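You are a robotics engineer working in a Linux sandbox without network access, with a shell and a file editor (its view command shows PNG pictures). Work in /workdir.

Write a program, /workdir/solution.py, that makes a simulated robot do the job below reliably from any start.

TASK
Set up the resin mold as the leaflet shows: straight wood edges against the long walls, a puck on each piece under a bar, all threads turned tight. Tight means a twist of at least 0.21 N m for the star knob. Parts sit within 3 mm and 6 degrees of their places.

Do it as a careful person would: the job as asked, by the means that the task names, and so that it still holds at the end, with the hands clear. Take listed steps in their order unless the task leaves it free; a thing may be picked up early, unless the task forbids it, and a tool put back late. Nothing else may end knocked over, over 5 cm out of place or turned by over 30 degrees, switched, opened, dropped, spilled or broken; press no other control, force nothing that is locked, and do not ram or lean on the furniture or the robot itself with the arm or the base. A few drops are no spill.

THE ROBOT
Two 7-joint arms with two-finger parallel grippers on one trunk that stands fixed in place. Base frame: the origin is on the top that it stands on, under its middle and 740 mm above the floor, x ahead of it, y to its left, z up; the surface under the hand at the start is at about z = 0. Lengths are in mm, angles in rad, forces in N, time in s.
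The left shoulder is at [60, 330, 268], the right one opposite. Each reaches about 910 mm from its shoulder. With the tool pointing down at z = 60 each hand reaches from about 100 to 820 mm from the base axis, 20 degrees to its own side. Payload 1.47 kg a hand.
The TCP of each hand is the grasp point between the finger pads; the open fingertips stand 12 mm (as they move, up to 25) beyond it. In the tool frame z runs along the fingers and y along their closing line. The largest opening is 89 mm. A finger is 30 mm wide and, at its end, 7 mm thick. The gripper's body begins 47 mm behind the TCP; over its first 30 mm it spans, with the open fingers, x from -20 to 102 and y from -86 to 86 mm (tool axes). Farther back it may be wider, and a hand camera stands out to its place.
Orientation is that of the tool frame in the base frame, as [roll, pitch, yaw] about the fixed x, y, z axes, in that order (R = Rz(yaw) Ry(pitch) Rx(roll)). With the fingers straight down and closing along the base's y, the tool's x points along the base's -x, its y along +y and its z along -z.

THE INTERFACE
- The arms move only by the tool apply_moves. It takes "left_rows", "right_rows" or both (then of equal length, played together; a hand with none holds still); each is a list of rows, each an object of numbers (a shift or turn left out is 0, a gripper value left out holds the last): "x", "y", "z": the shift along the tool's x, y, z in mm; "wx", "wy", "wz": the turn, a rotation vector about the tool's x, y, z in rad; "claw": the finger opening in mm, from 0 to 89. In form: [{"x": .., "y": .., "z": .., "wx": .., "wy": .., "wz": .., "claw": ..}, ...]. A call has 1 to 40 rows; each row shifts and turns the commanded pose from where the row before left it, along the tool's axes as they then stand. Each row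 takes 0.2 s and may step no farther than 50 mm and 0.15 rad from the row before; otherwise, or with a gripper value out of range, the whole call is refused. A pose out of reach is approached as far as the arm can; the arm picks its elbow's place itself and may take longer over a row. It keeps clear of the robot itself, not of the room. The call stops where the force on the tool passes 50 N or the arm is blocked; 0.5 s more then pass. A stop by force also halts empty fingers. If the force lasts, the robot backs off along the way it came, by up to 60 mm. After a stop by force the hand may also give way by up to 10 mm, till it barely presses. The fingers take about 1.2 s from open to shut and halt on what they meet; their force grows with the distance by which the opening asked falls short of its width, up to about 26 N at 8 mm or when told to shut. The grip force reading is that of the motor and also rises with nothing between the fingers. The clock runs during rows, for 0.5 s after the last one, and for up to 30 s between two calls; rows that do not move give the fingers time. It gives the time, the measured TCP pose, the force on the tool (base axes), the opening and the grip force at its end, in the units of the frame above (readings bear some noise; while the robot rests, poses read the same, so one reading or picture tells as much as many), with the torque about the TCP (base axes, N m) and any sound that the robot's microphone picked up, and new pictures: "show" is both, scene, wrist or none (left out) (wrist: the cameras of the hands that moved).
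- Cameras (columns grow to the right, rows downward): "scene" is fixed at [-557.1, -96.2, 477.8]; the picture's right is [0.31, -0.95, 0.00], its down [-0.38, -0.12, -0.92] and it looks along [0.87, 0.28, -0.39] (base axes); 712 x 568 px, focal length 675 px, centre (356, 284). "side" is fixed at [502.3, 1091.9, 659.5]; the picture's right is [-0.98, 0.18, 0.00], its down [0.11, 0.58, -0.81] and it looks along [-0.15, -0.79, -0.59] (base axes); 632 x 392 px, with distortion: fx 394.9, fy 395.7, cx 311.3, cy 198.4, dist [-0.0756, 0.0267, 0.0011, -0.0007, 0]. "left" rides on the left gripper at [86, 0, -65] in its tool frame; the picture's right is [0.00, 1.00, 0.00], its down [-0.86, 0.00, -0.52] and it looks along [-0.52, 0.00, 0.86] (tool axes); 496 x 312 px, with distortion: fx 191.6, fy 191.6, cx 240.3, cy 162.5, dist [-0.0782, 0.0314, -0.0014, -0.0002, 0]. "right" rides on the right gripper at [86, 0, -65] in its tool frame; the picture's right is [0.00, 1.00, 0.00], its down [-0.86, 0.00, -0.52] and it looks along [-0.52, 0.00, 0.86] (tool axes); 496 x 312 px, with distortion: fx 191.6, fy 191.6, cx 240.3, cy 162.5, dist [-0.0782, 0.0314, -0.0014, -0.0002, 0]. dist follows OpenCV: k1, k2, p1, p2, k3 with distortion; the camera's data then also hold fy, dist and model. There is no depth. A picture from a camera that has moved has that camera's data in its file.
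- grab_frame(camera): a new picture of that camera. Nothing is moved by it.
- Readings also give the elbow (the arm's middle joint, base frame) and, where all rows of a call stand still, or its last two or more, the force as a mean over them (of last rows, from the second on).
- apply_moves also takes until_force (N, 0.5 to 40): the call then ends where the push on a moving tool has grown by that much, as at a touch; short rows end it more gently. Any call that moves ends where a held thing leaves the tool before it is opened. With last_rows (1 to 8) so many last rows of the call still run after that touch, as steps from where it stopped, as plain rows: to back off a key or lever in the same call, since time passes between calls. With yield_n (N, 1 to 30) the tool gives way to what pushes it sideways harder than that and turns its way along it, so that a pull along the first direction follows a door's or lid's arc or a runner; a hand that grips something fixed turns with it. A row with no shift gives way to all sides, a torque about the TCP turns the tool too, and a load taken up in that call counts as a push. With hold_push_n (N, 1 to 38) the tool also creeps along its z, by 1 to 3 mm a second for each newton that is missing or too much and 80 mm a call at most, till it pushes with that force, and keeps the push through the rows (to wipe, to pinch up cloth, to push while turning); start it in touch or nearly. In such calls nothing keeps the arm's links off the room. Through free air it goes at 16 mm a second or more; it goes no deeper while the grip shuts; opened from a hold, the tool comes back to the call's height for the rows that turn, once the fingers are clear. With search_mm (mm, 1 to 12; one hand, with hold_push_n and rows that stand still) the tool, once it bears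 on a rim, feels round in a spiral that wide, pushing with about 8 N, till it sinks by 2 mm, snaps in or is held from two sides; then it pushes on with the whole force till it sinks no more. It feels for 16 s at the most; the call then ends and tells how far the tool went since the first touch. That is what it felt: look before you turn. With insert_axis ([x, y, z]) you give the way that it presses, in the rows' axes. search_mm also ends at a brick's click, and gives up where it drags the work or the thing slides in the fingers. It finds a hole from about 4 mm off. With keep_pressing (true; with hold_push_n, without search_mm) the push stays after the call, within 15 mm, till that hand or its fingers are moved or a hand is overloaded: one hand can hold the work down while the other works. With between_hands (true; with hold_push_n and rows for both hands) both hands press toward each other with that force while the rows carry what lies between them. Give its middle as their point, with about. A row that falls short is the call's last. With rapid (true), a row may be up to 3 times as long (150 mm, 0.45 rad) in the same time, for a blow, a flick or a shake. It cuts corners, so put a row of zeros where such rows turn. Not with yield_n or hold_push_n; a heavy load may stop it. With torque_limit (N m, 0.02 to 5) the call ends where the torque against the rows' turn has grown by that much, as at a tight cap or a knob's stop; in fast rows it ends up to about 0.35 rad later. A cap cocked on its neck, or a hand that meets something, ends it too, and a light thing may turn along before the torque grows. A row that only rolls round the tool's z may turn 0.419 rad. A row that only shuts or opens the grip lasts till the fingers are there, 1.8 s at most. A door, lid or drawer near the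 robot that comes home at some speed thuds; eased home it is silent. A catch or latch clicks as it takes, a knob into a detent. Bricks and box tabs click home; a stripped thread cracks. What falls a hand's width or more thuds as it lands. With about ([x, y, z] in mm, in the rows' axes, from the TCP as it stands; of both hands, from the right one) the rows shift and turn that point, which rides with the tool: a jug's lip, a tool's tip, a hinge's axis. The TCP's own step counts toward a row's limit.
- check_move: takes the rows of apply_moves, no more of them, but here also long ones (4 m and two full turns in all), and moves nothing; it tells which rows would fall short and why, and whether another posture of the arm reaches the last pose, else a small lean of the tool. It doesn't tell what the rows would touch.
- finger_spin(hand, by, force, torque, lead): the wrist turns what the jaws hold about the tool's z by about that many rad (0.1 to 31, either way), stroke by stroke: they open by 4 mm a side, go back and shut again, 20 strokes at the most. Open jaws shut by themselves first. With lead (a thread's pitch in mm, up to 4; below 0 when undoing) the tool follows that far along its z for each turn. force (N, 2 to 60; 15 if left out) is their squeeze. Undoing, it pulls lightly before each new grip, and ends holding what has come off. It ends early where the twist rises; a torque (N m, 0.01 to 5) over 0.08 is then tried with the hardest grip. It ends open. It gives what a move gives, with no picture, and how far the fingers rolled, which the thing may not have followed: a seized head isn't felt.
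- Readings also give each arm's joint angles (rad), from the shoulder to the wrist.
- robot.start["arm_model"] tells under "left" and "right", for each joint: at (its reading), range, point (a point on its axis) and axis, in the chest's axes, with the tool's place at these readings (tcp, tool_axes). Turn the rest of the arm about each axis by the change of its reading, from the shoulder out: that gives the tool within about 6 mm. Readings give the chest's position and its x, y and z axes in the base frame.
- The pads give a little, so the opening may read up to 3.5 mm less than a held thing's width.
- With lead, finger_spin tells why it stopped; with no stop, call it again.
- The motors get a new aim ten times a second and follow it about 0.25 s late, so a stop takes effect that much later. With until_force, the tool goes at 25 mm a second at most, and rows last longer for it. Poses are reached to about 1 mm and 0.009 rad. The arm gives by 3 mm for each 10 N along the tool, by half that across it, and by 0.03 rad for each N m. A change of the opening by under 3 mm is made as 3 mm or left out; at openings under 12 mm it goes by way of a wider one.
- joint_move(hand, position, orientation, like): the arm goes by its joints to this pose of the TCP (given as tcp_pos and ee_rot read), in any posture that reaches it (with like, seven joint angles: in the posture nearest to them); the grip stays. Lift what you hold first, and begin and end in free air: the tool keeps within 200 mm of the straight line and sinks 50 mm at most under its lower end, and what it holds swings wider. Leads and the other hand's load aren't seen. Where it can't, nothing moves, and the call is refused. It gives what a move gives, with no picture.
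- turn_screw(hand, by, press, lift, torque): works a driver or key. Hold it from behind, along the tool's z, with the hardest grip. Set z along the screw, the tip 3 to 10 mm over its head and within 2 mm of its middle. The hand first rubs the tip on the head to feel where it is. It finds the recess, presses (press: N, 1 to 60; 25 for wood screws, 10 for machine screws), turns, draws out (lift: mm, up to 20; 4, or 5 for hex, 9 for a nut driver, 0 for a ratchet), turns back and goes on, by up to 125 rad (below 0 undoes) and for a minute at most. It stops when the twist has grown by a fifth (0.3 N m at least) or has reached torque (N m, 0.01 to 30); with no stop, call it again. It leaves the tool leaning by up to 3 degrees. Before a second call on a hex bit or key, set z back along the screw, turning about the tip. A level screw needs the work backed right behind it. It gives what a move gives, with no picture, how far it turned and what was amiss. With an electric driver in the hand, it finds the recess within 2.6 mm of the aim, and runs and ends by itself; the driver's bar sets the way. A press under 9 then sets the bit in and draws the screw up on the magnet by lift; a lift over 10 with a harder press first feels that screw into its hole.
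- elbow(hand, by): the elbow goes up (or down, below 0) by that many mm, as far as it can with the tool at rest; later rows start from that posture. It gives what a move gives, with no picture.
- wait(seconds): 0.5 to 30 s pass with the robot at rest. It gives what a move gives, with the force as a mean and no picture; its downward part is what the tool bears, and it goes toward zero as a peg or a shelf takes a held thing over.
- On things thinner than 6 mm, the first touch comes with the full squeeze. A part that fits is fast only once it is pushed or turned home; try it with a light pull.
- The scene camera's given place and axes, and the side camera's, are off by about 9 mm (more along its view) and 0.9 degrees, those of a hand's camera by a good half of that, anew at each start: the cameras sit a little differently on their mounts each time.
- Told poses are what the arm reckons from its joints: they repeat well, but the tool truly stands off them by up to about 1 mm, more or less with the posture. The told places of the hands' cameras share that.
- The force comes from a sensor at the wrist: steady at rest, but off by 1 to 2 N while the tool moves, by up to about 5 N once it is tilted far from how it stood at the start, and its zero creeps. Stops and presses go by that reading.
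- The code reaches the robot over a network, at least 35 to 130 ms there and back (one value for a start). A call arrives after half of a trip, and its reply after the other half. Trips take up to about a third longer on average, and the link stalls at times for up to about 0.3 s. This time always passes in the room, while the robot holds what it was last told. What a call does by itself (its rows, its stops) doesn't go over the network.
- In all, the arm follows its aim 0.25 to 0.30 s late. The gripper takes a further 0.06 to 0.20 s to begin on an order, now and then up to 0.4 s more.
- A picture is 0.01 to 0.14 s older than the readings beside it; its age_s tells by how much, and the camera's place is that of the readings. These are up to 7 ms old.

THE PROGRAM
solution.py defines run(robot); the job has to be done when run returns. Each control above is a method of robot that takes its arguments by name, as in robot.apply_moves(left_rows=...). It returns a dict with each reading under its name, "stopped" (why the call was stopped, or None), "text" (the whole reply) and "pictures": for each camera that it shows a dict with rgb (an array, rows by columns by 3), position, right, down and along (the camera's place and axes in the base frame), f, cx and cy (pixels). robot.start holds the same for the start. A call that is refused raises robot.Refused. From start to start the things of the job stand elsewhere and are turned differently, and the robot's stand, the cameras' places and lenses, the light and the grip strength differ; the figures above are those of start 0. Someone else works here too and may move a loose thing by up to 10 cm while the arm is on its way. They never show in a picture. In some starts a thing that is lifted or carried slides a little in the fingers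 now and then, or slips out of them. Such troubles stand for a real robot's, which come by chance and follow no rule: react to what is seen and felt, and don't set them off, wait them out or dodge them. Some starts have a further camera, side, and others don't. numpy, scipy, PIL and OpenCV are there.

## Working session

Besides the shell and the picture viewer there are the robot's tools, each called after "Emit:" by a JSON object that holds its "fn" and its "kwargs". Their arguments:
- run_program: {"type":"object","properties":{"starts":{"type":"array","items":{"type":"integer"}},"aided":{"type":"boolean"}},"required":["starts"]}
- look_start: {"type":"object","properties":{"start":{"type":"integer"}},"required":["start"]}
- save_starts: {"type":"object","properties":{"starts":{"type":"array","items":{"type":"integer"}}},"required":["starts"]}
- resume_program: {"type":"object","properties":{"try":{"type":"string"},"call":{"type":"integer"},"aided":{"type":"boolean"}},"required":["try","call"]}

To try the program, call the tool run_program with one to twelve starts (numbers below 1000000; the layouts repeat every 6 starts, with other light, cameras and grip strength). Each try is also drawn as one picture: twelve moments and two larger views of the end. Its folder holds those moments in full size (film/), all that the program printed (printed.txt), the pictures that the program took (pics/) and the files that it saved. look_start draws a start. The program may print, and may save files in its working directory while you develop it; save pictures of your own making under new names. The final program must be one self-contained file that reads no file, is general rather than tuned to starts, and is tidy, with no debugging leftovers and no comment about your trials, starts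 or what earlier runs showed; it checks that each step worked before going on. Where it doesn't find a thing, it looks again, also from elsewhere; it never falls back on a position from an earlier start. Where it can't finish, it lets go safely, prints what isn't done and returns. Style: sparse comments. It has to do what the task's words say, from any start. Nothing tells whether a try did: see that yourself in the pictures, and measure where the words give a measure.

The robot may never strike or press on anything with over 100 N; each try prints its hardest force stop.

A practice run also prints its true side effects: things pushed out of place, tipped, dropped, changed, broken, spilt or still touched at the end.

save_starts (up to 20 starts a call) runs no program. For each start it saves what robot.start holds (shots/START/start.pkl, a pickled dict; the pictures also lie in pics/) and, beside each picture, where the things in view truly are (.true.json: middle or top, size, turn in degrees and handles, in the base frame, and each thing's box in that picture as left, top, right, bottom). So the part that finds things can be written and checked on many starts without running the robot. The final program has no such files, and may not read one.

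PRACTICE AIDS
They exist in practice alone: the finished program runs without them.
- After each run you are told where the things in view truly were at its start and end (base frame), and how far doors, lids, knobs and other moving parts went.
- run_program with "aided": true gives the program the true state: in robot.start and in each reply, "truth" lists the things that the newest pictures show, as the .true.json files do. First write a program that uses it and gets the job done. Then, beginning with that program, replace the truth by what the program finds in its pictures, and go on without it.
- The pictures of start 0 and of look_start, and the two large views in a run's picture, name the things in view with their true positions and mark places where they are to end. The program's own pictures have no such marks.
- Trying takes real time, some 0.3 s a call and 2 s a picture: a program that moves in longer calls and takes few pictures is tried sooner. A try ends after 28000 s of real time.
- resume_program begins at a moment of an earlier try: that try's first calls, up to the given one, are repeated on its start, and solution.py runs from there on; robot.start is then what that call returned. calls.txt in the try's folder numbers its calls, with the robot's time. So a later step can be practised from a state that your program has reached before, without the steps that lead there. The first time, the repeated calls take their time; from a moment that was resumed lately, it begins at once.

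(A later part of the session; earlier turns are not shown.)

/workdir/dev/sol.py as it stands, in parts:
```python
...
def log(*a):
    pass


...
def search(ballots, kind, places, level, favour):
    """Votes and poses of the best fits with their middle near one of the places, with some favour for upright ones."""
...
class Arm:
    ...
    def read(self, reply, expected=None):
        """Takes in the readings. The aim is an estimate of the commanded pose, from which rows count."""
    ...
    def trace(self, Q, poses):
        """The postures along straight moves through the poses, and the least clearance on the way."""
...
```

```bash
cd /workdir; cat src/m5_arm.py
```

```text
# ---------------------------------------------------------------- arms

AXES = ("x", "y", "z", "wx", "wy", "wz")
SWEEP = np.array([1, 1, 0.7, 0.7, 0.5, 0.5, 0.2])  # how far each joint moves the arm
HOVER = 105.0  # height of a carried part's underside, and of empty fingertips
BARRED = 999.0  # cost of a posture that is not to be tried again


def tool_pose(p, yaw, tilt=0.0):
    """Fingers down, the camera toward yaw and raised by tilt."""
    return frame(rz(yaw) @ DOWN @ ry(tilt), p)


class Arm:
    def __init__(self, robot, name):
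        self.robot, self.name = robot, name
        self.chain = Chain(robot.start, name)
        self.mount = np.zeros(6)
        self.bias = np.zeros(3)  # of the read position, against that told with pictures
        self.green = np.array([115.0, 140.0, 112.0])
        self.world = self.other = self.held = self.in_hand = self.grip = None
        self.shunned = []  # postures that led to trouble
        self.read(robot.start)

    def read(self, reply, expected=None):
        """Takes in the readings. The aim is an estimate of the commanded pose, from which rows count."""
        self.q = np.array(reply[f"{self.name}_joint angles"])
        self.pose = frame(Rot.from_euler("xyz", reply[f"{self.name}_ee_rot"]).as_matrix(),
                          reply[f"{self.name}_tcp_pos"] - self.bias)
        miss = np.zeros(6) if expected is None else between(self.pose, expected)
        self.aim = self.pose @ twist(miss / 2 * (norm(miss[:3]) < 3))
        self.opening = float(np.clip(reply[f"{self.name}_gripper_width"], 0, OPEN))
        self.force = np.array(reply[f"{self.name}_wrist_force"])
        if self.held and (self.opening < self.grip - 5 or "left the tool" in str(reply["stopped"])):
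            part, self.held = self.held, None
            # Now it may lie on any side.
            part.pose, part.sure = at(*self.pose[:2, 3]) @ part.kind.rest(-Z), False
            raise Trouble(f"the {part.kind.name} slipped out")
        return reply

    # Planning

    def hand_gap(self, T, opening, skip=()):
        balls = hand_balls(opening)
        P = apply(T, balls[:, :3])
        return (np.minimum(self.world.distance(P, skip), self.world.body_distance(P)) - balls[:, 3]).min()

    def outer_balls(self, wide=False):
        opening = OPEN if wide and not self.held else self.opening
        balls = hand_balls(opening)
        balls = np.r_[balls[balls[:, 3] > 9], [(0, s * (opening / 2 + 4), z, 16) for s in (1, -1) for z in (8, -15)]]
        if self.held is None:
            return balls
        kind = self.held.kind
        r = max(kind.half[1], kind.height / 2) * 1.15
        x = np.linspace(-1, 1, 1 + int(kind.half[0] / 12)) * max(kind.half[0] - r / 2, 0) * bool(kind.ways)
        P = apply(self.in_hand, np.c_[x, 0 * x, 0 * x + kind.height / 2])
        return np.r_[balls, np.c_[P, 0 * x + r]]

    def gaps(self, Q, hand=False, other=False):
        """Clearances of the arm's links in each posture; on request also of the hand, and from the other arm."""
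        balls = self.outer_balls()
        C, r = self.chain.balls(Q, balls)
        link = np.r_[self.chain.link, np.full(len(balls), 6)]
        free = (link > 0) & (hand | (link < 6))
        world = np.minimum(self.world.distance(C[:, free], (self.held,)), C[:, free, 2]) - r[free]
        gaps = [np.where(mine, world, 999) for mine in (link[free] < 6, link[free] == 6)]
        if hand:
            gaps.append(self.world.body_distance(C[:, link == 6]) - r[link == 6] + 12)
        for near, far in ((link < 2, link > 4), (link == 3, link > 5)):
            gaps.append(ball_gaps(C[:, far], r[far], C[:, near], r[near]))
        if other:
            gaps.append(ball_gaps(C, r, *self.other.chain.balls(self.other.q[None], self.other.outer_balls())))
        return np.stack([gap.min(1) for gap in gaps], 1)

    def gap(self, Q, hand=False, other=False):
        return self.gaps(Q, hand, other).min(1)

    def apart(self, Q, others):
        """For each posture of the other arm, its least clearance from this arm in the postures Q."""
        C, r = self.chain.balls(Q, self.outer_balls(True))
        D, s = self.other.chain.balls(others, self.other.outer_balls())
        return np.array([ball_gaps(C, r, d[None], s).min() for d in D])

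    def parks(self):
        """Free postures with the hand drawn in high, in the sector where the arm is now."""
        turns = np.arange(-2.6, 1.5, 0.25)
        Q = np.array([[self.chain.folded(radius, 325) + [turn, 0, 0, 0, 0, 0, np.clip(self.q[6], -1.5, 1.5)]
                       for radius in (230, 320)] for turn in turns])
        free = self.gap(Q.reshape(-1, 7), True).reshape(-1, 2) > 25
        sectors = ndimage.label(free.any(1))[0]
        x, y, _ = self.pose[:3, 3] - self.chain.shoulder
        own = sectors[np.argmin(abs(turns - self.chain.sign[0] * np.arctan2(y, x)) + 9 * (sectors == 0))]
        return Q[free & (sectors == own)[:, None]]

    def strain(self, Q):
        """Cost of postures that are cramped, near a singularity or far from the present one."""
        weakest = np.linalg.svd(self.chain.jacobian(Q)[0], compute_uv=False)[:, -1]
        sag = self.chain.shoulder[2] + 297 - self.chain.frames(Q)[1][:, 2]
        return (3 * np.maximum(0, 0.6 - self.chain.slack(Q)) + 8 * np.maximum(0, 0.3 - weakest) + sag / 150
                + 0.3 * Q[:, 2] ** 2 + 2 * (Q[:, 5] < 0) + 5 * np.maximum(0, Q[:, 5] - 1.9)
                + 0.1 * norm(Q - self.q) + self.dread(Q))

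    def intrusion(self, Q):
        """Cost of postures that leave the other arm little room to wait in; infinite where they leave none."""
        if norm(self.chain.frames(Q[-1])[3][:2] - self.other.chain.shoulder[:2]) > 480:
            return 0
        apart = self.apart(Q, self.other.parks()).max(initial=0)
        return crowding(apart) if apart > 20 else np.inf

    def dread(self, Q):
        return sum(np.where(norm(Q - q) < 0.3, BARRED, 3 * np.exp(-2 * norm(Q - q) ** 2)) for q in self.shunned)

    def trace(self, Q, poses):
        """The postures along straight moves through the poses, and the least clearance on the way."""
        track = [Q]
        for A, B in zip(poses, poses[1:]):
            v = between(A, B)
            for t in np.linspace(0, 1, 2 + int(norm(v[:3]) / 35 + norm(v[3:]) / 0.3))[1:]:
                track.append(self.chain.follow(track[-1], A @ twist(v * t)))
        track = np.array(track)
        gap = self.gap(track.reshape(-1, 7)).reshape(len(track), -1).min(0)
        smooth = (self.chain.slack(track).min(0) > 0.2) & (abs(np.diff(track, axis=0, prepend=Q[None])).max((0, 2)) < 0.45)
        arrived = norm(self.chain.frames(track[-1])[3] - poses[-1][:3, 3]) < 1
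        return track, np.where(smooth & arrived, gap, -99)

    def station(self, poses, other=False):
        """The cost and track of the best posture at poses[0] for going on through the rest; infinite for none."""
        Q = self.chain.postures(poses[0])
        Q = Q[self.chain.frames(Q)[1][:, 2] > 250]
        if not len(Q) or not len(self.chain.postures(poses[-1], 40)):
            return np.inf, None
        gap = self.gap(Q, other=other)
        cost = self.strain(Q) + crowding(gap)
        Q = Q[np.argsort(np.where(gap > 10, cost, np.inf))[:(gap > 10).sum()][:48:4]]
        if not len(Q):
            return np.inf, None
        track, gap = self.trace(Q, poses)
        cost = np.where(gap > 10, self.strain(Q) + crowding(gap), np.inf)
        return (cost.min(), track[:, cost.argmin()]) if cost.min() < BARRED else (np.inf, None)

    def route(self, goal):
        """Postures to pass through on the way to the goal, or None."""
        ends = np.array([self.q, goal])
        floor = self.gaps(ends, True, True) - 3
        tips, axes = self.chain.frames(ends)[3:]
        lowest, highest = min(*tips[:, 2], 140) - 30, max(*tips[:, 2], 400) + 60
        most_tilt, most_bend = max(axes[:, 2, 2].max() + 0.3, -0.4 if self.held else 0.5), max(*ends[:, 5], 1.9) + 0.2

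        def free(Q):
            margin = (floor + 50 * norm((Q[:, None] - ends) * SWEEP)[..., None]).min(1).clip(max=15)
            p, R = self.chain.frames(Q)[3:]
            return ((self.gaps(Q, True, True) > margin).all(1) & (self.chain.slack(Q) > 0.1) & (Q[:, 5] < most_bend)
                    & (R[:, 2, 2] < most_tilt) & (p[:, 2] > lowest) & (p[:, 2] < highest))

        def passable(a, b):
            Q = np.linspace(a, b, 3 + int(26 * abs(b - a) @ SWEEP))
            p = self.chain.frames(Q)[3]
            straight = norm(p - np.linspace(p[0], p[-1], len(p))).max() < 150
            return straight and p[:, 2].min() > min(p[0, 2], p[-1, 2]) - 35 and free(Q[1:-1]).all()

        if passable(*ends):
            return [goal]
        seeds = [ends]
        for _ in range(5):
            seeds.append(np.array([self.chain.follow(q, at(z=50) @ self.chain.pose(q)) for q in seeds[-1]]))
        seeds = np.array(seeds)
        near = np.r_[seeds[1:].reshape(-1, 7), self.samples(seeds, 100, 0.2, np.random.default_rng(0))]
        near = near[free(near)]
        return (shortest(np.r_[ends, near], passable, 60)
                or shortest(np.r_[ends, self.explore(seeds, free)], passable, 900))

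    def samples(self, seeds, count, noise, rng):
        """Postures between those near the start and near the goal, and drawn-in ones."""
        t = rng.uniform(-0.1, 1.1, (count, 7)) * 0.4 + rng.uniform(0, 0.6, (count, 1))
        a, b = (seeds[rng.integers(len(seeds), size=count), k] for k in (0, 1))
        Q = a + t * (b - a)
        for q in Q[::3]:
            q[:6] = self.chain.folded(*rng.uniform((200, 260), (420, 400)))[:6] + np.eye(6)[0] * (q[0] + q[2] * np.cos(q[1]))
        return Q + rng.normal(size=(count, 7)) * rng.uniform(0, noise, (count, 1))

    def explore(self, seeds, free):
        """Grows a tree from each end, and returns the postures along the branches where they meet."""
        rng = np.random.default_rng(1)
        trees = [([q], [0]) for q in seeds[0]]

        def grow(nodes, parents, targets):
            known = np.array(nodes)
            gap = norm((targets[:, None] - known) * SWEEP)
            start, length = gap.argmin(1), gap.min(1)
            t = np.minimum(1, np.arange(1, 15) * 0.04 / (length[:, None] + 1e-9))
            Q = known[start, None] + t[..., None] * (targets - known[start])[:, None]
            steps = np.cumprod(free(Q.reshape(-1, 7)).reshape(t.shape), 1).sum(1)
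            moved = np.nonzero(steps > 1)[0]
            nodes += list(Q[moved, steps[moved] - 1])
            parents += list(start[moved])
            return len(known) + np.arange(len(moved)), moved, t[moved, steps[moved] - 1] == 1

        for turn in range(160):
            own, other = trees[turn % 2], trees[1 - turn % 2]
            fresh = grow(*own, self.samples(seeds, 20, 0.3 + turn / 40, rng))[0]
            for _ in range(4):
                if not len(fresh):
                    break
                tips, moved, met = grow(*other, np.array(own[0])[fresh])
                fresh = fresh[moved]
                if met.any():
                    way = []
                    for (nodes, parents), i in ((own, fresh[met][0]), (other, tips[met][0])):
                        while i:
                            way += list(np.linspace(nodes[i], nodes[parents[i]], 2, endpoint=False))
                            i = parents[i]
                    return np.array(way)
        return np.zeros((0, 7))

    # Moving

    @contextmanager
    def at_risk(self, q):
        """The posture is shunned from now on, unless the block ends well."""
        self.shunned.append(q)
        yield
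        self.shunned.pop()

    def call(self, control, **arguments):
        try:
            return getattr(self.robot, control)(**arguments)
        except self.robot.Refused as error:
            raise Trouble(f"{control} was refused: {error}") from error

    def rows(self, rows, **options):
        reply = self.call("apply_moves", **{f"{self.name}_rows": rows}, **options)
        expected = reduce(np.matmul, [twist([row.get(k, 0) for k in AXES]) for row in rows], self.aim)
        self.read(reply, None if reply["stopped"] else expected)
        return reply

    def steps(self, poses, size):
        rows = []
        for A, B, step in zip((self.aim, *poses), poses, np.broadcast_to(size, len(poses))):
            v = between(A, B)
            count = max(1, int(np.ceil(max(norm(v[:3]) / step, norm(v[3:]) / 0.12))))
            v /= count
            rows += [dict(zip(AXES, [*Rot.from_rotvec(-i * v[3:]).apply(v[:3]).tolist(), *v[3:].tolist()]))
                     for i in range(count)]
        return rows

    def reaches(self, *poses):
        return "fall short" not in self.call("check_move", **{f"{self.name}_rows": self.steps(poses, 20)})["text"]

    def move(self, *poses, size=25.0, **options):
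        """Goes straight through the poses, in steps of the given sizes; returns why it stopped early, or None."""
        rows = self.steps(poses, size)
        for i in range(0, len(rows), 40):
            stopped = self.rows(rows[i:i + 40], **options)["stopped"]
            if stopped:
                return stopped
        return None

    def glide(self, *poses, size=25.0, **options):
        stopped = self.move(*poses, size=size, **options)
        if stopped or norm(between(self.pose, poses[-1])[:3]) > 4:
            raise Trouble(f"the {self.name} arm did not arrive: {stopped}")

    def rise(self):
        missing = self.world.tallest() + 20 - (self.aim @ at(z=reach_of_tips(self.opening)))[2, 3]
        if missing > 5:
            self.glide(raised(self.aim, min(10, missing / 2)), raised(self.aim, missing), size=(5, 15))

    def claw(self, opening):
        self.rows([{"claw": float(opening)}, {}])

    def travel(self, goal):
        if (goal == self.q).all():
            return
        with self.at_risk(goal):
            for _ in range(3):
                for q in self.route(goal) or ():
                    self.swing(q)
                    if abs(self.q - q).max() > 0.35:
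                        break
                if norm(between(self.pose, self.chain.pose(goal)) * [1, 1, 1, 100, 100, 100]) < 5:
                    return
            raise Trouble(f"the {self.name} arm finds no free way")

    def swing(self, q, splits=2):
        """A joint move. Close to the robot itself those are refused; there the hand goes in short straight moves."""
        T = self.chain.pose(q)
        try:
            reply = self.robot.joint_move(hand=self.name, position=T[:3, 3].tolist(), like=q.tolist(),
                                          orientation=Rot.from_matrix(T[:3, :3]).as_euler("xyz").tolist())
        except self.robot.Refused as error:
            if splits:
                self.swing((self.q + q) / 2, splits - 1)
                self.swing(q, splits - 1)
            elif self.trace(self.q[None], [self.aim, T])[1][0] > 8 and self.reaches(T):
                self.glide(T)
            else:
                raise Trouble(f"the {self.name} arm cannot go on: {error}") from error
            return
        if self.read(reply)["stopped"]:
            raise Trouble(f"the {self.name} arm was stopped: {reply['stopped']}")

    def look(self):
        view = View(self.rows([{}], show="wrist")["pictures"][self.name], self)
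        self.bias += 0.3 * (self.pose - view.tool)[:3, 3]
        return view


def crowding(gap):
    return (np.maximum(0, 50 - gap) / 20) ** 2


def shortest(Q, passable, budget):
    """The shortest way from Q[0] to Q[1] over the other postures; only promising steps are checked."""
    length = norm((Q[:, None] - Q) * SWEEP)
    length = 0.3 + length + 0.15 * length ** 2
    checked = {}
    while len(checked) < budget:
        parent = dijkstra(length, indices=0, return_predecessors=True)[1]
        if parent[1] < 0:
            break
        path = [1]
        while path[0]:
            path.insert(0, parent[path[0]])
        for i, j in zip(path, path[1:]):
            if (i, j) not in checked:
                checked[i, j] = passable(Q[i], Q[j])
            if not checked[i, j]:
                length[i, j] = length[j, i] = 0
                break
        else:
            return list(Q[path[1:]])
    return None
```

```bash
cd /workdir; python - <<'E'
import re,glob
for d in sorted(glob.glob('runs/030_*')):
    L=open(d+'/trace.txt').read().splitlines()
    ends=[int(re.match(r'c(\d+)',l).group(1)) for l in open(d+'/log.txt') if 'PROBE' in l]
    for e in ends:
        rows=[l for l in L[e-18:e] if "0.012" in l[:120]]
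        print(d[-2:],e,' '.join(re.search(r' w=([\d.]+)',l).group(1) for l in rows),'|',re.search(r' g=([\d.]+)',rows[0]).group(1) if rows else '')
E
sed -n 684,703p runs/030_start79/trace.txt | cut -c1-260; sed -n 530,557p runs/030_start79/trace.txt | cut -c1-330
```

```text
74 627  | 
74 651  | 
74 676  | 
74 700  | 
75 574  | 
75 598  | 
75 622  | 
75 646  | 
76 627  | 
76 640  | 
76 652  | 
76 665  | 
77 617  | 
77 641  | 
77 665  | 
77 689  | 
78 734  | 
78 749  | 
78 765  | 
78 789  | 
79 678  | 
79 702  | 
79 726  | 
79 750  | 
684 t=1451.9 apply_moves right {'right_rows': 1, 'show': 'wrist'} real=0.9 p=[386.5, 56.2, 138.6] F=[1.2, 0.1, -0.2] T=[-0.03, 0.15, 0.0] w=44.5 g=0.0 q=[0.92, 0.22, -0.05, 2.04, 0.01, 0.89, 2.23]
685 t=1452.8 apply_moves right {'right_rows': 1} real=0.6 p=[385.9, 55.8, 128.8] F=[0.8, -0.3, -0.5] T=[0.03, 0.1, -0.01] w=44.5 g=0.1 q=[0.92, 0.24, -0.05, 2.05, 0.02, 0.86, 2.22]
686 t=1454.9 apply_moves right {'right_rows': 8, 'until_force': 6} real=1.5 p=[385.7, 56.1, 99.2] F=[0.7, -0.3, -0.1] T=[0.03, 0.09, -0.01] w=44.5 g=0.0 q=[0.92, 0.29, -0.05, 2.07, 0.02, 0.79, 2.22]
687 t=1456.5 apply_moves right {'right_rows': 2} real=4.0 p=[385.8, 56.1, 99.3] F=[0.4, -1.0, 1.5] T=[-0.05, 0.3, -0.05] w=31.4 g=28.1 q=[0.92, 0.29, -0.05, 2.07, 0.02, 0.79, 2.22]
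688 t=1457.7 apply_moves right {'right_rows': 3} real=4.4 p=[385.8, 56.1, 99.3] F=[0.4, -0.7, 0.2] T=[0.16, -0.1, -0.02] w=31.4 g=27.6 q=[0.92, 0.29, -0.05, 2.07, 0.02, 0.79, 2.22]
689 t=1458.9 apply_moves right {'right_rows': 3} real=4.3 p=[385.8, 56.2, 99.3] F=[0.4, -0.8, 1.0] T=[-0.05, 0.26, 0.05] w=31.4 g=28.0 q=[0.92, 0.29, -0.05, 2.07, 0.02, 0.79, 2.23]
690 t=1460.1 apply_moves right {'right_rows': 3} real=4.2 p=[385.8, 56.2, 99.3] F=[1.0, 0.0, 0.4] T=[-0.04, 0.23, 0.04] w=31.4 g=27.9 q=[0.92, 0.29, -0.05, 2.07, 0.02, 0.79, 2.24]
691 t=1461.3 apply_moves right {'right_rows': 3} real=4.3 p=[385.8, 56.3, 99.3] F=[0.5, -0.8, 0.7] T=[0.02, 0.18, 0.08] w=30.7 g=27.4 q=[0.92, 0.29, -0.05, 2.07, 0.02, 0.79, 2.25]
692 t=1462.5 apply_moves right {'right_rows': 3} real=4.2 p=[385.8, 56.3, 99.3] F=[0.5, -0.1, 0.5] T=[-0.06, 0.19, 0.03] w=30.7 g=27.8 q=[0.92, 0.29, -0.05, 2.07, 0.02, 0.79, 2.27]
693 t=1463.6 apply_moves right {'right_rows': 3} real=4.2 p=[385.8, 56.3, 99.2] F=[0.6, -0.1, 0.4] T=[-0.07, 0.25, -0.02] w=30.7 g=27.5 q=[0.92, 0.29, -0.05, 2.07, 0.02, 0.79, 2.28]
694 t=1464.8 apply_moves right {'right_rows': 3} real=4.2 p=[385.8, 56.3, 99.2] F=[0.0, -0.8, 1.0] T=[0.01, 0.15, 0.05] w=30.4 g=28.1 q=[0.92, 0.29, -0.06, 2.07, 0.02, 0.79, 2.29]
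695 t=1466.0 apply_moves right {'right_rows': 3} real=4.2 p=[385.8, 56.3, 99.2] F=[0.2, -0.6, 1.1] T=[-0.04, 0.28, -0.04] w=30.4 g=27.4 q=[0.93, 0.29, -0.06, 2.07, 0.02, 0.79, 2.31]
696 t=1467.2 apply_moves right {'right_rows': 3} real=4.2 p=[385.8, 56.2, 99.2] F=[1.7, 0.8, -0.5] T=[-0.03, 0.14, -0.1] w=30.4 g=27.9 q=[0.92, 0.29, -0.06, 2.07, 0.03, 0.78, 2.31]
697 t=1468.4 apply_moves right {'right_rows': 3} real=4.5 p=[385.8, 56.2, 99.1] F=[0.2, -0.7, 0.7] T=[-0.05, 0.3, -0.08] w=30.4 g=28.2 q=[0.93, 0.29, -0.06, 2.07, 0.03, 0.78, 2.32]
698 t=1469.6 apply_moves right {'right_rows': 3} real=4.4 p=[385.8, 56.2, 99.1] F=[0.9, 0.6, -0.6] T=[0.1, -0.1, -0.11] w=30.1 g=28.0 q=[0.93, 0.29, -0.06, 2.07, 0.03, 0.78, 2.33]
699 t=1470.8 apply_moves right {'right_rows': 3} real=4.2 p=[385.7, 56.3, 99.1] F=[1.7, 0.8, -0.7] T=[0.05, -0.01, -0.2] w=30.1 g=27.7 q=[0.93, 0.29, -0.06, 2.08, 0.03, 0.78, 2.35]
700 t=1472.0 apply_moves right {'right_rows': 3} real=4.6 p=[385.7, 56.3, 99.1] F=[1.2, 0.4, -0.7] T=[0.14, -0.23, -0.07] w=30.1 g=27.5 q=[0.93, 0.29, -0.07, 2.07, 0.03, 0.78, 2.36]
701 t=1473.1 apply_moves right {'right_rows': 3} real=4.7 p=[385.7, 56.3, 99.1] F=[0.0, -1.2, 1.0] T=[0.05, 0.29, 0.14] w=29.4 g=27.7 q=[0.93, 0.29, -0.07, 2.07, 0.03, 0.78, 2.37]
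702 t=1474.3 apply_moves right {'right_rows': 3} real=4.8 p=[385.7, 56.3, 99.1] F=[2.4, 0.3, -0.6] T=[-0.15, 0.29, 0.1] w=29.4 g=27.7 q=[0.93, 0.29, -0.07, 2.07, 0.03, 0.78, 2.38]
703 t=1475.7 apply_moves right {'right_rows': 2} real=2.7 p=[385.7, 56.3, 99.0] F=[1.0, -0.3, -0.6] T=[0.03, 0.12, 0.0] w=44.8 g=0.1 q=[0.93, 0.29, -0.07, 2.07, 0.03, 0.78, 2.38]
530 t=1057.2 apply_moves right {'right_rows': 14, 'until_force': 5} real=5.0 p=[293.2, 158.7, 109.2] F=[0.6, -0.5, 0.2] T=[0.09, 0.07, 0.0] w=30.4 g=28.2 q=[1.09, 0.37, 0.04, 1.92, -0.02, 0.85, -1.67] STOP stopped in row 9 (right hand): the force on the tool changed by as much as was asked; the commanded pose now lies on the row
531 t=1059.2 apply_moves right {'right_rows': 11, 'until_force': 8} real=6.2 p=[293.4, 159.0, 109.2] F=[0.5, -0.4, 0.3] T=[0.05, 0.07, 0.0] w=30.4 g=27.8 q=[1.09, 0.37, 0.04, 1.92, -0.02, 0.85, -1.67] STOP stopped in row 7 (right hand): the force on the tool changed by as much as was asked; the commanded pose now lies on the row
532 t=1060.2 apply_moves right {'right_rows': 2} real=1.8 p=[292.8, 157.8, 121.2] F=[0.7, -0.6, -1.0] T=[0.08, 0.1, 0.0] w=30.4 g=27.8 q=[1.08, 0.35, 0.05, 1.91, -0.02, 0.87, -1.67]
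533 t=1061.0 apply_moves right {'right_rows': 1, 'show': 'wrist'} real=1.3 p=[293.0, 157.9, 121.3] F=[0.6, -0.4, -1.2] T=[0.05, 0.08, 0.0] w=30.4 g=28.1 q=[1.08, 0.35, 0.05, 1.91, -0.02, 0.87, -1.67]
534 t=1062.8 apply_moves right {'right_rows': 6, 'until_force': 6} real=2.3 p=[294.2, 158.5, 112.4] F=[0.5, -0.6, -0.7] T=[0.08, 0.07, -0.01] w=30.4 g=27.7 q=[1.08, 0.37, 0.05, 1.9, -0.02, 0.87, -1.67]
535 t=1065.3 apply_moves right {'right_rows': 14, 'until_force': 5} real=5.6 p=[295.5, 157.7, 107.0] F=[3.2, -0.3, -0.6] T=[0.09, -0.01, 0.0] w=30.4 g=28.2 q=[1.08, 0.38, 0.05, 1.91, -0.03, 0.86, -1.67] STOP stopped in row 10 (right hand): the force on the tool changed by as much as was asked; the commanded pose now lies on the 
536 t=1067.6 apply_moves right {'right_rows': 8, 'until_force': 8} real=7.4 p=[295.1, 157.4, 100.6] F=[1.6, -1.3, 0.1] T=[0.04, 0.03, 0.02] w=30.1 g=27.7 q=[1.07, 0.39, 0.05, 1.91, -0.03, 0.84, -1.67] STOP stopped in row 8 (right hand): the force on the tool changed by as much as was asked; the commanded pose now lies on the row
537 t=1070.2 apply_moves right {'right_rows': 10, 'torque_limit': 0.1} real=9.5 p=[295.3, 157.1, 100.0] F=[2.9, -1.6, -1.7] T=[0.04, -0.18, 0.03] w=30.1 g=28.6 q=[1.63, 0.45, -0.56, 1.91, 0.31, 0.87, 2.03]
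538 t=1074.6 apply_moves right {'right_rows': 14} real=6.5 p=[293.8, 157.8, 100.1] F=[-0.2, -0.9, -0.5] T=[0.11, 0.07, 0.02] w=29.4 g=27.7 q=[1.04, 0.39, 0.09, 1.91, -0.04, 0.85, -1.66]
539 t=1077.2 apply_moves right {'right_rows': 10, 'torque_limit': 0.1} real=10.8 p=[295.8, 156.3, 99.5] F=[1.1, -4.5, 0.9] T=[0.06, -0.23, 0.01] w=29.4 g=27.9 q=[1.65, 0.46, -0.58, 1.91, 0.32, 0.87, 2.02]
540 t=1081.5 apply_moves right {'right_rows': 14} real=6.7 p=[294.1, 157.9, 98.8] F=[0.2, -1.3, -0.2] T=[-0.01, 0.07, 0.02] w=29.4 g=27.4 q=[1.06, 0.39, 0.07, 1.92, -0.04, 0.84, -1.66]
541 t=1084.1 apply_moves right {'right_rows': 10, 'torque_limit': 0.1} real=10.0 p=[295.8, 156.7, 98.4] F=[0.9, -3.9, -0.5] T=[0.07, -0.16, 0.0] w=29.4 g=28.0 q=[1.63, 0.45, -0.56, 1.91, 0.31, 0.86, 2.02]
542 t=1088.7 apply_moves right {'right_rows': 14} real=7.2 p=[294.5, 158.0, 99.0] F=[0.0, -1.5, -0.6] T=[0.11, 0.08, 0.0] w=29.4 g=27.4 q=[1.04, 0.39, 0.09, 1.92, -0.05, 0.84, -1.66]
543 t=1091.7 apply_moves right {'right_rows': 10, 'torque_limit': 0.1} real=12.3 p=[295.6, 156.6, 98.4] F=[1.9, -2.7, -0.5] T=[0.06, 0.01, -0.01] w=29.4 g=27.5 q=[1.65, 0.46, -0.58, 1.91, 0.32, 0.87, 2.02]
544 t=1096.5 apply_moves right {'right_rows': 14} real=7.6 p=[294.1, 157.9, 98.0] F=[0.8, -1.9, -0.8] T=[0.0, 0.06, -0.02] w=29.4 g=27.7 q=[1.05, 0.39, 0.07, 1.92, -0.04, 0.84, -1.67]
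545 t=1099.9 apply_moves right {'right_rows': 10, 'torque_limit': 0.1} real=13.6 p=[295.7, 156.6, 97.3] F=[3.4, -1.4, -0.6] T=[0.02, -0.16, 0.0] w=29.4 g=27.7 q=[1.62, 0.45, -0.55, 1.92, 0.3, 0.86, 2.04]
546 t=1104.2 apply_moves right {'right_rows': 14} real=7.1 p=[294.2, 157.9, 97.7] F=[-0.6, -1.8, -0.1] T=[0.05, 0.05, 0.02] w=29.4 g=28.1 q=[1.06, 0.4, 0.07, 1.91, -0.04, 0.84, -1.66]
547 t=1106.8 apply_moves right {'right_rows': 10, 'torque_limit': 0.1} real=10.6 p=[295.8, 156.5, 97.0] F=[1.1, -4.3, -1.5] T=[0.1, -0.24, 0.03] w=29.4 g=28.1 q=[1.65, 0.46, -0.58, 1.92, 0.32, 0.86, 2.02]
548 t=1111.8 apply_moves right {'right_rows': 14} real=8.6 p=[294.7, 157.8, 97.2] F=[0.7, -1.0, -0.8] T=[0.03, 0.02, 0.03] w=29.4 g=28.2 q=[1.04, 0.4, 0.08, 1.91, -0.04, 0.84, -1.67]
549 t=1114.4 apply_moves right {'right_rows': 10, 'torque_limit': 0.1} real=11.6 p=[295.5, 156.8, 96.8] F=[1.2, -3.1, 0.3] T=[0.05, 0.06, 0.02] w=29.4 g=28.4 q=[1.62, 0.45, -0.55, 1.92, 0.31, 0.86, 2.03]
550 t=1119.0 apply_moves right {'right_rows': 14} real=7.7 p=[294.1, 157.9, 96.3] F=[-0.4, -1.1, -0.7] T=[0.05, 0.04, 0.02] w=29.4 g=28.1 q=[1.06, 0.4, 0.07, 1.92, -0.04, 0.83, -1.67]
551 t=1121.6 apply_moves right {'right_rows': 10, 'torque_limit': 0.1} real=12.2 p=[295.4, 156.6, 96.0] F=[3.0, -2.2, -0.8] T=[0.06, -0.01, 0.02] w=29.4 g=27.5 q=[1.64, 0.46, -0.57, 1.92, 0.32, 0.86, 2.02]
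552 t=1126.2 apply_moves right {'right_rows': 14} real=7.4 p=[293.9, 158.1, 95.8] F=[-0.5, -1.6, -1.0] T=[0.0, 0.05, 0.01] w=29.4 g=27.9 q=[1.03, 0.4, 0.1, 1.92, -0.05, 0.83, -1.66]
553 t=1128.8 apply_moves right {'right_rows': 10, 'torque_limit': 0.1} real=12.4 p=[295.8, 156.2, 95.2] F=[1.5, -3.5, -0.9] T=[0.04, 0.03, 0.02] w=29.4 g=27.7 q=[1.62, 0.45, -0.55, 1.92, 0.31, 0.85, 2.03]
554 t=1133.5 apply_moves right {'right_rows': 14} real=8.0 p=[294.2, 157.9, 95.1] F=[-0.4, -1.8, -0.1] T=[-0.06, 0.08, 0.0] w=30.1 g=28.3 q=[1.04, 0.4, 0.09, 1.92, -0.05, 0.83, -1.66]
555 t=1135.5 apply_moves right {'right_rows': 10, 'torque_limit': 0.1} real=9.1 p=[296.1, 158.0, 94.8] F=[0.1, 1.3, -1.0] T=[-0.2, -0.33, -0.14] w=29.4 g=27.2 q=[1.33, 0.41, -0.24, 1.91, 0.13, 0.83, 0.43] STOP stopped in row 8 (right hand): the torque grew by the amount asked; the commanded pose is now the measured one
556 t=1147.7 finger_spin right {'by': 12, 'torque': 0.32, 'lead': 1.0} real=35.1 p=[296.1, 157.8, 94.5] F=[0.2, -0.4, -0.6] T=[0.05, 0.02, 0.0] w=44.5 g=0.2 q=[1.35, 0.41, -0.26, 1.92, 0.14, 0.83, 0.64] STOP the twist at the wrist rose to the torque asked for TEXT fingers rolled: 0.017 | strokes: 2 | stopped: the twist at the wr
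557 t=1149.3 apply_moves right {'right_rows': 5} real=1.4 p=[296.1, 157.4, 134.0] F=[0.7, -0.4, -1.2] T=[0.05, 0.1, 0.0] w=44.5 g=0.0 q=[1.35, 0.35, -0.26, 1.88, 0.12, 0.93, 0.66]
```

```bash
cd /workdir; grep -l "finger_spin" runs/*/trace.txt | head -20; for f in runs/018*/trace.txt runs/019*/trace.txt runs/020*/trace.txt; do echo $f; grep "finger_spin" $f | cut -c1-400 | sed 's/q=\[[^]]*\]//' | head -20; done
```

```text
runs/019_start3/trace.txt
runs/021_start57/trace.txt
runs/021_start58/trace.txt
runs/021_start59/trace.txt
runs/024_start60/trace.txt
runs/028_start62/trace.txt
runs/028_start64/trace.txt
runs/028_start66/trace.txt
runs/028_start67/trace.txt
runs/028_start68/trace.txt
runs/028_start70/trace.txt
runs/028_start71/trace.txt
runs/028_start73/trace.txt
runs/029_start0/trace.txt
runs/029_start1/trace.txt
runs/029_start2/trace.txt
runs/029_start3/trace.txt
runs/029_start4/trace.txt
runs/029_start5/trace.txt
runs/030_start74/trace.txt
runs/018_start3/trace.txt
runs/019_start3/trace.txt
233 t=861.2 finger_spin right {'by': 31, 'force': 15, 'torque': 0.3, 'lead': 1.0} real=142.7 p=[437.3, -243.5, 100.0] F=[0.4, -0.1, 1.0] T=[0.03, 0.08, 0.0] w=45.4 g=0.1  TEXT fingers rolled: 19.024 | strokes: 7
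234 t=924.0 finger_spin right {'by': 31, 'force': 15, 'torque': 0.3, 'lead': 1.0} real=136.7 p=[437.5, -243.5, 98.1] F=[0.4, -0.3, 1.0] T=[0.06, 0.08, 0.0] w=44.8 g=0.1  TEXT fingers rolled: 15.708 | strokes: 6
235 t=970.7 finger_spin right {'by': 31, 'force': 15, 'torque': 0.3, 'lead': 1.0} real=103.5 p=[437.6, -243.6, 96.1] F=[0.1, -0.5, 0.7] T=[0.08, 0.03, 0.0] w=44.8 g=0.1  STOP the twist at the wrist rose to the torque asked for TEXT fingers rolled: 6.318 | strokes: 5 | stopped: the twist at the wrist rose to the torque asked for
runs/020_start3/trace.txt
```

```bash
cd /workdir; ls runs | grep -E "^02[0-7]"; cat runs/020_start3/printed.txt | head -60; cat runs/020_start3/solution.py | tail -60 | cut -c1-200; cat dev/head.py; cat dev/resume.txt; sed -n 558,566p runs/030_start75/trace.txt | cut -c1-250
```

```text
020_start3
021_start54
021_start55
021_start56
021_start57
021_start58
021_start59
022_start0
023_start60
023_start61
024_start60
025_start60
026_start61
027_start60
down [ 436.8 -243.5  101.8] q7 -0.641 w 30.7 F [ 0.7 -0.6  1.1] Tz -0.01 t 798.9 stopped in row 4 (right hand): the force
first [ 437.4 -242.5  101.4] q7 2.354 w 29.4 F [ 1.9 -1.5  0.4] Tz 0.0 t 802.0 
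0 [ 437.  -243.2   99.9] q7 2.351 w 29.4 F [ 2.4  0.  -1.1] Tz -0.03 t 812.0 
1 [ 436.9 -243.3   99.7] q7 2.361 w 29.4 F [ 2.2 -3.9  0.7] Tz 0.03 t 821.5 
2 [ 436.7 -243.5   98.9] q7 2.358 w 29.4 F [ 2.3 -3.5  0.9] Tz 0.03 t 831.0 
3 [ 436.5 -243.8   98.3] q7 2.363 w 29.4 F [ 1.4 -3.5  1.1] Tz 0.02 t 840.5 
4 [ 436.8 -243.4   98.1] q7 2.36 w 29.4 F [ 1.6 -3.4  0.8] Tz 0.02 t 849.4 
5 [ 436.5 -243.7   96.8] q7 2.365 w 29.4 F [ 2.5 -2.8  0.8] Tz 0.03 t 859.4 
6 [ 436.6 -243.8   96. ] q7 2.358 w 29.4 F [ 1.4 -2.8  1. ] Tz 0.02 t 868.5 
7 [ 437.5 -242.8   96. ] q7 -0.578 w 29.4 F [-0.6 -0.7  3.1] Tz -0.16 t 875.6 stopped in row 7 (right hand): the torqu
base [ 437.52 -154.89] -40.52
grip [ 436.6 -243.2   94.9] q7 -1.497 w 30.7 F [-0.3 -0.4  1.1] Tz -0.07 t 881.8 
0.15 [ 436.6 -243.3   94.5] q7 -1.356 w 30.1 F [ 0.4 -0.2  0.6] Tz -0.09 t 884.5 stopped in row 9 (right hand): the torqu
base [ 437.23 -154.69] -40.71
grip [ 436.4 -243.2   94.4] q7 -1.363 w 30.1 F [ 1.3 -0.3  0.5] Tz -0.09 t 888.4 
0.22 [ 436.4 -243.2   94.4] q7 -1.222 w 29.4 F [-1.5  0.2  3.3] Tz -0.03 t 891.9 stopped in row 8 (right hand): the torqu
base [ 437.21 -154.61] -40.75
grip [ 436.4 -243.2   94.5] q7 -1.222 w 29.4 F [ 1.4 -0.8  0.8] Tz -0.1 t 896.2 
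0.3 [ 436.4 -243.1   94.4] q7 -1.143 w 29.4 F [ 0.4 -0.5  0.4] Tz -0.19 t 899.1 stopped in row 6 (right hand): the torqu
base [ 437.33 -154.57] -40.76
grip [ 436.5 -243.    93.8] q7 -1.147 w 29.4 F [-1.4 -0.6  3.8] Tz -0.02 t 903.0 
0.4 [ 436.4 -243.    93.7] q7 -0.997 w 29.4 F [-1.8  0.1  2. ] Tz -0.29 t 907.0 stopped in row 9 (right hand): the torqu
base [ 437.91 -154.86] -40.76
grip [ 436.4 -242.9   93.6] q7 -1.004 w 29.4 F [1.6 0.4 0.7] Tz -0.03 t 910.9 
0.5 [ 436.4 -242.9   93.5] q7 -0.899 w 29.4 F [0.4 0.2 0.6] Tz -0.19 t 913.7 stopped in row 7 (right hand): the torqu
base [ 438.01 -154.94] -40.78
grip [ 436.5 -242.9   93.5] q7 -0.901 w 29.4 F [-1.  -0.5  2.5] Tz 0.16 t 917.8 
0.7 [ 436.7 -242.8   93.4] q7 -0.661 w 29.4 F [ 0.5 -0.1  0.7] Tz -0.21 t 922.0 stopped in row 14 (right hand): the torq
base [ 437.82 -154.83] -40.86
        arm = self.active
        if arm.pose[2, 3] < 130:
            arm.claw(min(OPEN, arm.opening + 5))
            arm.move(raised(arm.aim, 150 - arm.aim[2, 3]), size=10)
        arm.claw(OPEN)
        self.views = []
        view = self.look(arm)
        for part in self.world.parts:
            seen, coloured, bare = shares(view, part.kind, part.pose)
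            if part.slot is None and seen > 0.5 and bare > 0.15:
                part.sure = False
        self.take_stock(arm.pose[:2, 3])

    def open_slots(self, slots):
        return [s for s in slots if not any(p.slot is s for p in self.world.parts)]


ENTRY = {LONG: STUD_TOP, CROSS: 55, WALNUT: 55, MAPLE: 55, PUCK: 55, BAR: STUD_TOP, KNOB: STUD_TOP}


def push_poses(goal, kind, grip):
    """Tool poses that bring one open finger down behind a piece of wood and push it to the goal."""
    R = frame(grip[:3, :3])
    top = kind.outline[:, 1].max()
    tips = [(GRIPS[kind][0], top - OPEN / 2 + dy, z + 15 * abs(grip[2, 0]))
            for dy, z in ((WOOD_GAP + 3, 78), (WOOD_GAP + 3, 13), (-0.5, 13))]
    return [goal @ at(*p) @ R @ at(z=-reach_of_tips(OPEN)) for p in tips]


def boot(robot,path):
    import sys; sys.path.insert(0,'/workdir/dev')
    from rec import Rec
    import state
    np.set_printoptions(precision=2,suppress=True,linewidth=200)
    robot=Rec(robot); job=state.load(globals(),robot,'/workdir/runs/'+path)
    for a in job.arms: a.read(robot.start)
    return robot,job


def run(robot):
    robot,job=boot(robot,'019_start3/state217.pkl'); robot.job=job; globals()['log']=robot.say
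    arm=job.arms[1]
    def st(tag): print(tag,arm.pose[:3,3].round(1),'q7',arm.q[6],'w',arm.opening,'F',arm.force,'Tz',robot.last['right_torque'][2],'t',robot.t,(robot.last['stopped'] or '')[:40])
    try:
        arm.move(raised(arm.aim,-9),size=1,until_force=5); st('down')
        def roll(a,size=0.4,**k):
            n=int(np.ceil(abs(a)/size)); return arm.rows([{'wz':a/n}]*n,**k)
        roll(2.36-arm.q[6],torque_limit=0.1); st('first')
        for i in range(14):
            arm.rows([{'claw':40.},{'z':0.75}]+[{'wz':-np.pi/8}]*12+[{'claw':0.},{}])
            r=roll(1.5*np.pi,torque_limit=0.1); st(i)
            if r['stopped']: break
        arm.claw(40); roll(-1.5-arm.q[6]); 
        for tq in (0.15,0.22,0.3,0.4,0.5,0.7):
            v=arm.look(); job.measure_mold(v); print('base',job.world.base[:2,3],np.degrees(yaw_of(job.world.base)).round(2))
            arm.claw(0); st('grip')
            r=roll(0.4,0.02,torque_limit=tq); st(tq)
            arm.claw(40)
        v=arm.look(); job.measure_mold(v); print('base',job.world.base[:2,3],np.degrees(yaw_of(job.world.base)).round(2))
    finally: robot.save()
def boot(robot,path):
    import sys; sys.path.insert(0,'/workdir/dev')
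    from rec import Rec
    import state
    np.set_printoptions(precision=2,suppress=True,linewidth=200)
    robot=Rec(robot); job=state.load(globals(),robot,'/workdir/runs/'+path)
    for a in job.arms: a.read(robot.start)
    return robot,job
/workdir/runs/023_start60/state193.pkl
558 t=1271.8 apply_moves left {'left_rows': 10, 'torque_limit': 0.1} real=15.7 p=[353.0, -170.8, 94.8] F=[3.1, -0.4, 0.8] T=[0.05, 0.12, 0.01] w=29.6 g=28.3 q=[0.86, 0.53, 0.21, 1.74, -0.14, 0.9, -2.08]
559 t=1276.7 apply_moves left {'left_rows': 14} real=8.3 p=[352.2, -171.4, 94.5] F=[-0.2, 0.1, 1.0] T=[0.03, 0.09, 0.02] w=29.6 g=27.1 q=[1.48, 0.57, -0.52, 1.73, 0.35, 0.92, 1.54]
560 t=1279.1 apply_moves left {'left_rows': 10, 'torque_limit': 0.1} real=9.7 p=[352.7, -170.6, 94.3] F=[1.5, 0.3, 1.1] T=[0.13, 0.27, 0.13] w=29.6 g=28.4 q=[1.14, 0.52, -0.12, 1.74, 0.08, 0.9, -0.33] STOP stopped in row 7 (left hand): the torque gre
561 t=1291.4 finger_spin left {'by': 12, 'torque': 0.32, 'lead': 1.0} real=34.3 p=[352.7, -170.6, 94.1] F=[0.5, -0.3, 1.1] T=[0.03, 0.11, 0.02] w=44.4 g=0.0 q=[1.08, 0.51, -0.04, 1.75, 0.02, 0.88, -0.64] STOP the twist at the wrist rose to the torque
562 t=1293.0 apply_moves left {'left_rows': 5} real=1.3 p=[352.9, -170.4, 134.1] F=[0.5, -0.4, 1.0] T=[0.05, 0.09, 0.02] w=44.4 g=0.1 q=[1.07, 0.45, -0.04, 1.71, 0.02, 0.97, -0.63]
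563 t=1293.9 apply_moves left {'left_rows': 1, 'show': 'wrist'} real=1.0 p=[352.9, -170.3, 133.7] F=[0.3, -0.4, 1.0] T=[0.05, 0.06, 0.02] w=44.4 g=0.0 q=[1.07, 0.45, -0.04, 1.71, 0.02, 0.97, -0.63]
564 t=1296.2 joint_move left {} real=1.9 p=[190.8, 38.3, 324.8] F=[0.5, -0.3, 1.2] T=[0.03, 0.09, 0.01] w=44.4 g=0.1 q=[1.12, -0.55, 0.02, 2.27, 0.01, 1.42, -0.64] like=[1.15, -0.54, 0.0, 2.26, 0.0, 1.42, -0.63]
565 t=1298.8 joint_move right {} real=1.8 p=[527.7, -144.9, 138.5] F=[-1.5, 0.0, -0.2] T=[-0.02, -0.23, -0.02] w=46.8 g=0.0 q=[0.31, 0.21, 0.07, 2.05, -0.02, 0.88, 1.12] like=[0.31, 0.21, 0.07, 2.05, -0.02, 0.88, 1.13]
566 t=1300.7 apply_moves right {'right_rows': 2} real=1.3 p=[527.3, -143.8, 138.2] F=[-1.4, -0.1, -0.5] T=[-0.02, -0.22, -0.02] w=43.5 g=0.0 q=[0.32, 0.21, 0.07, 2.05, -0.02, 0.88, 1.12]
```

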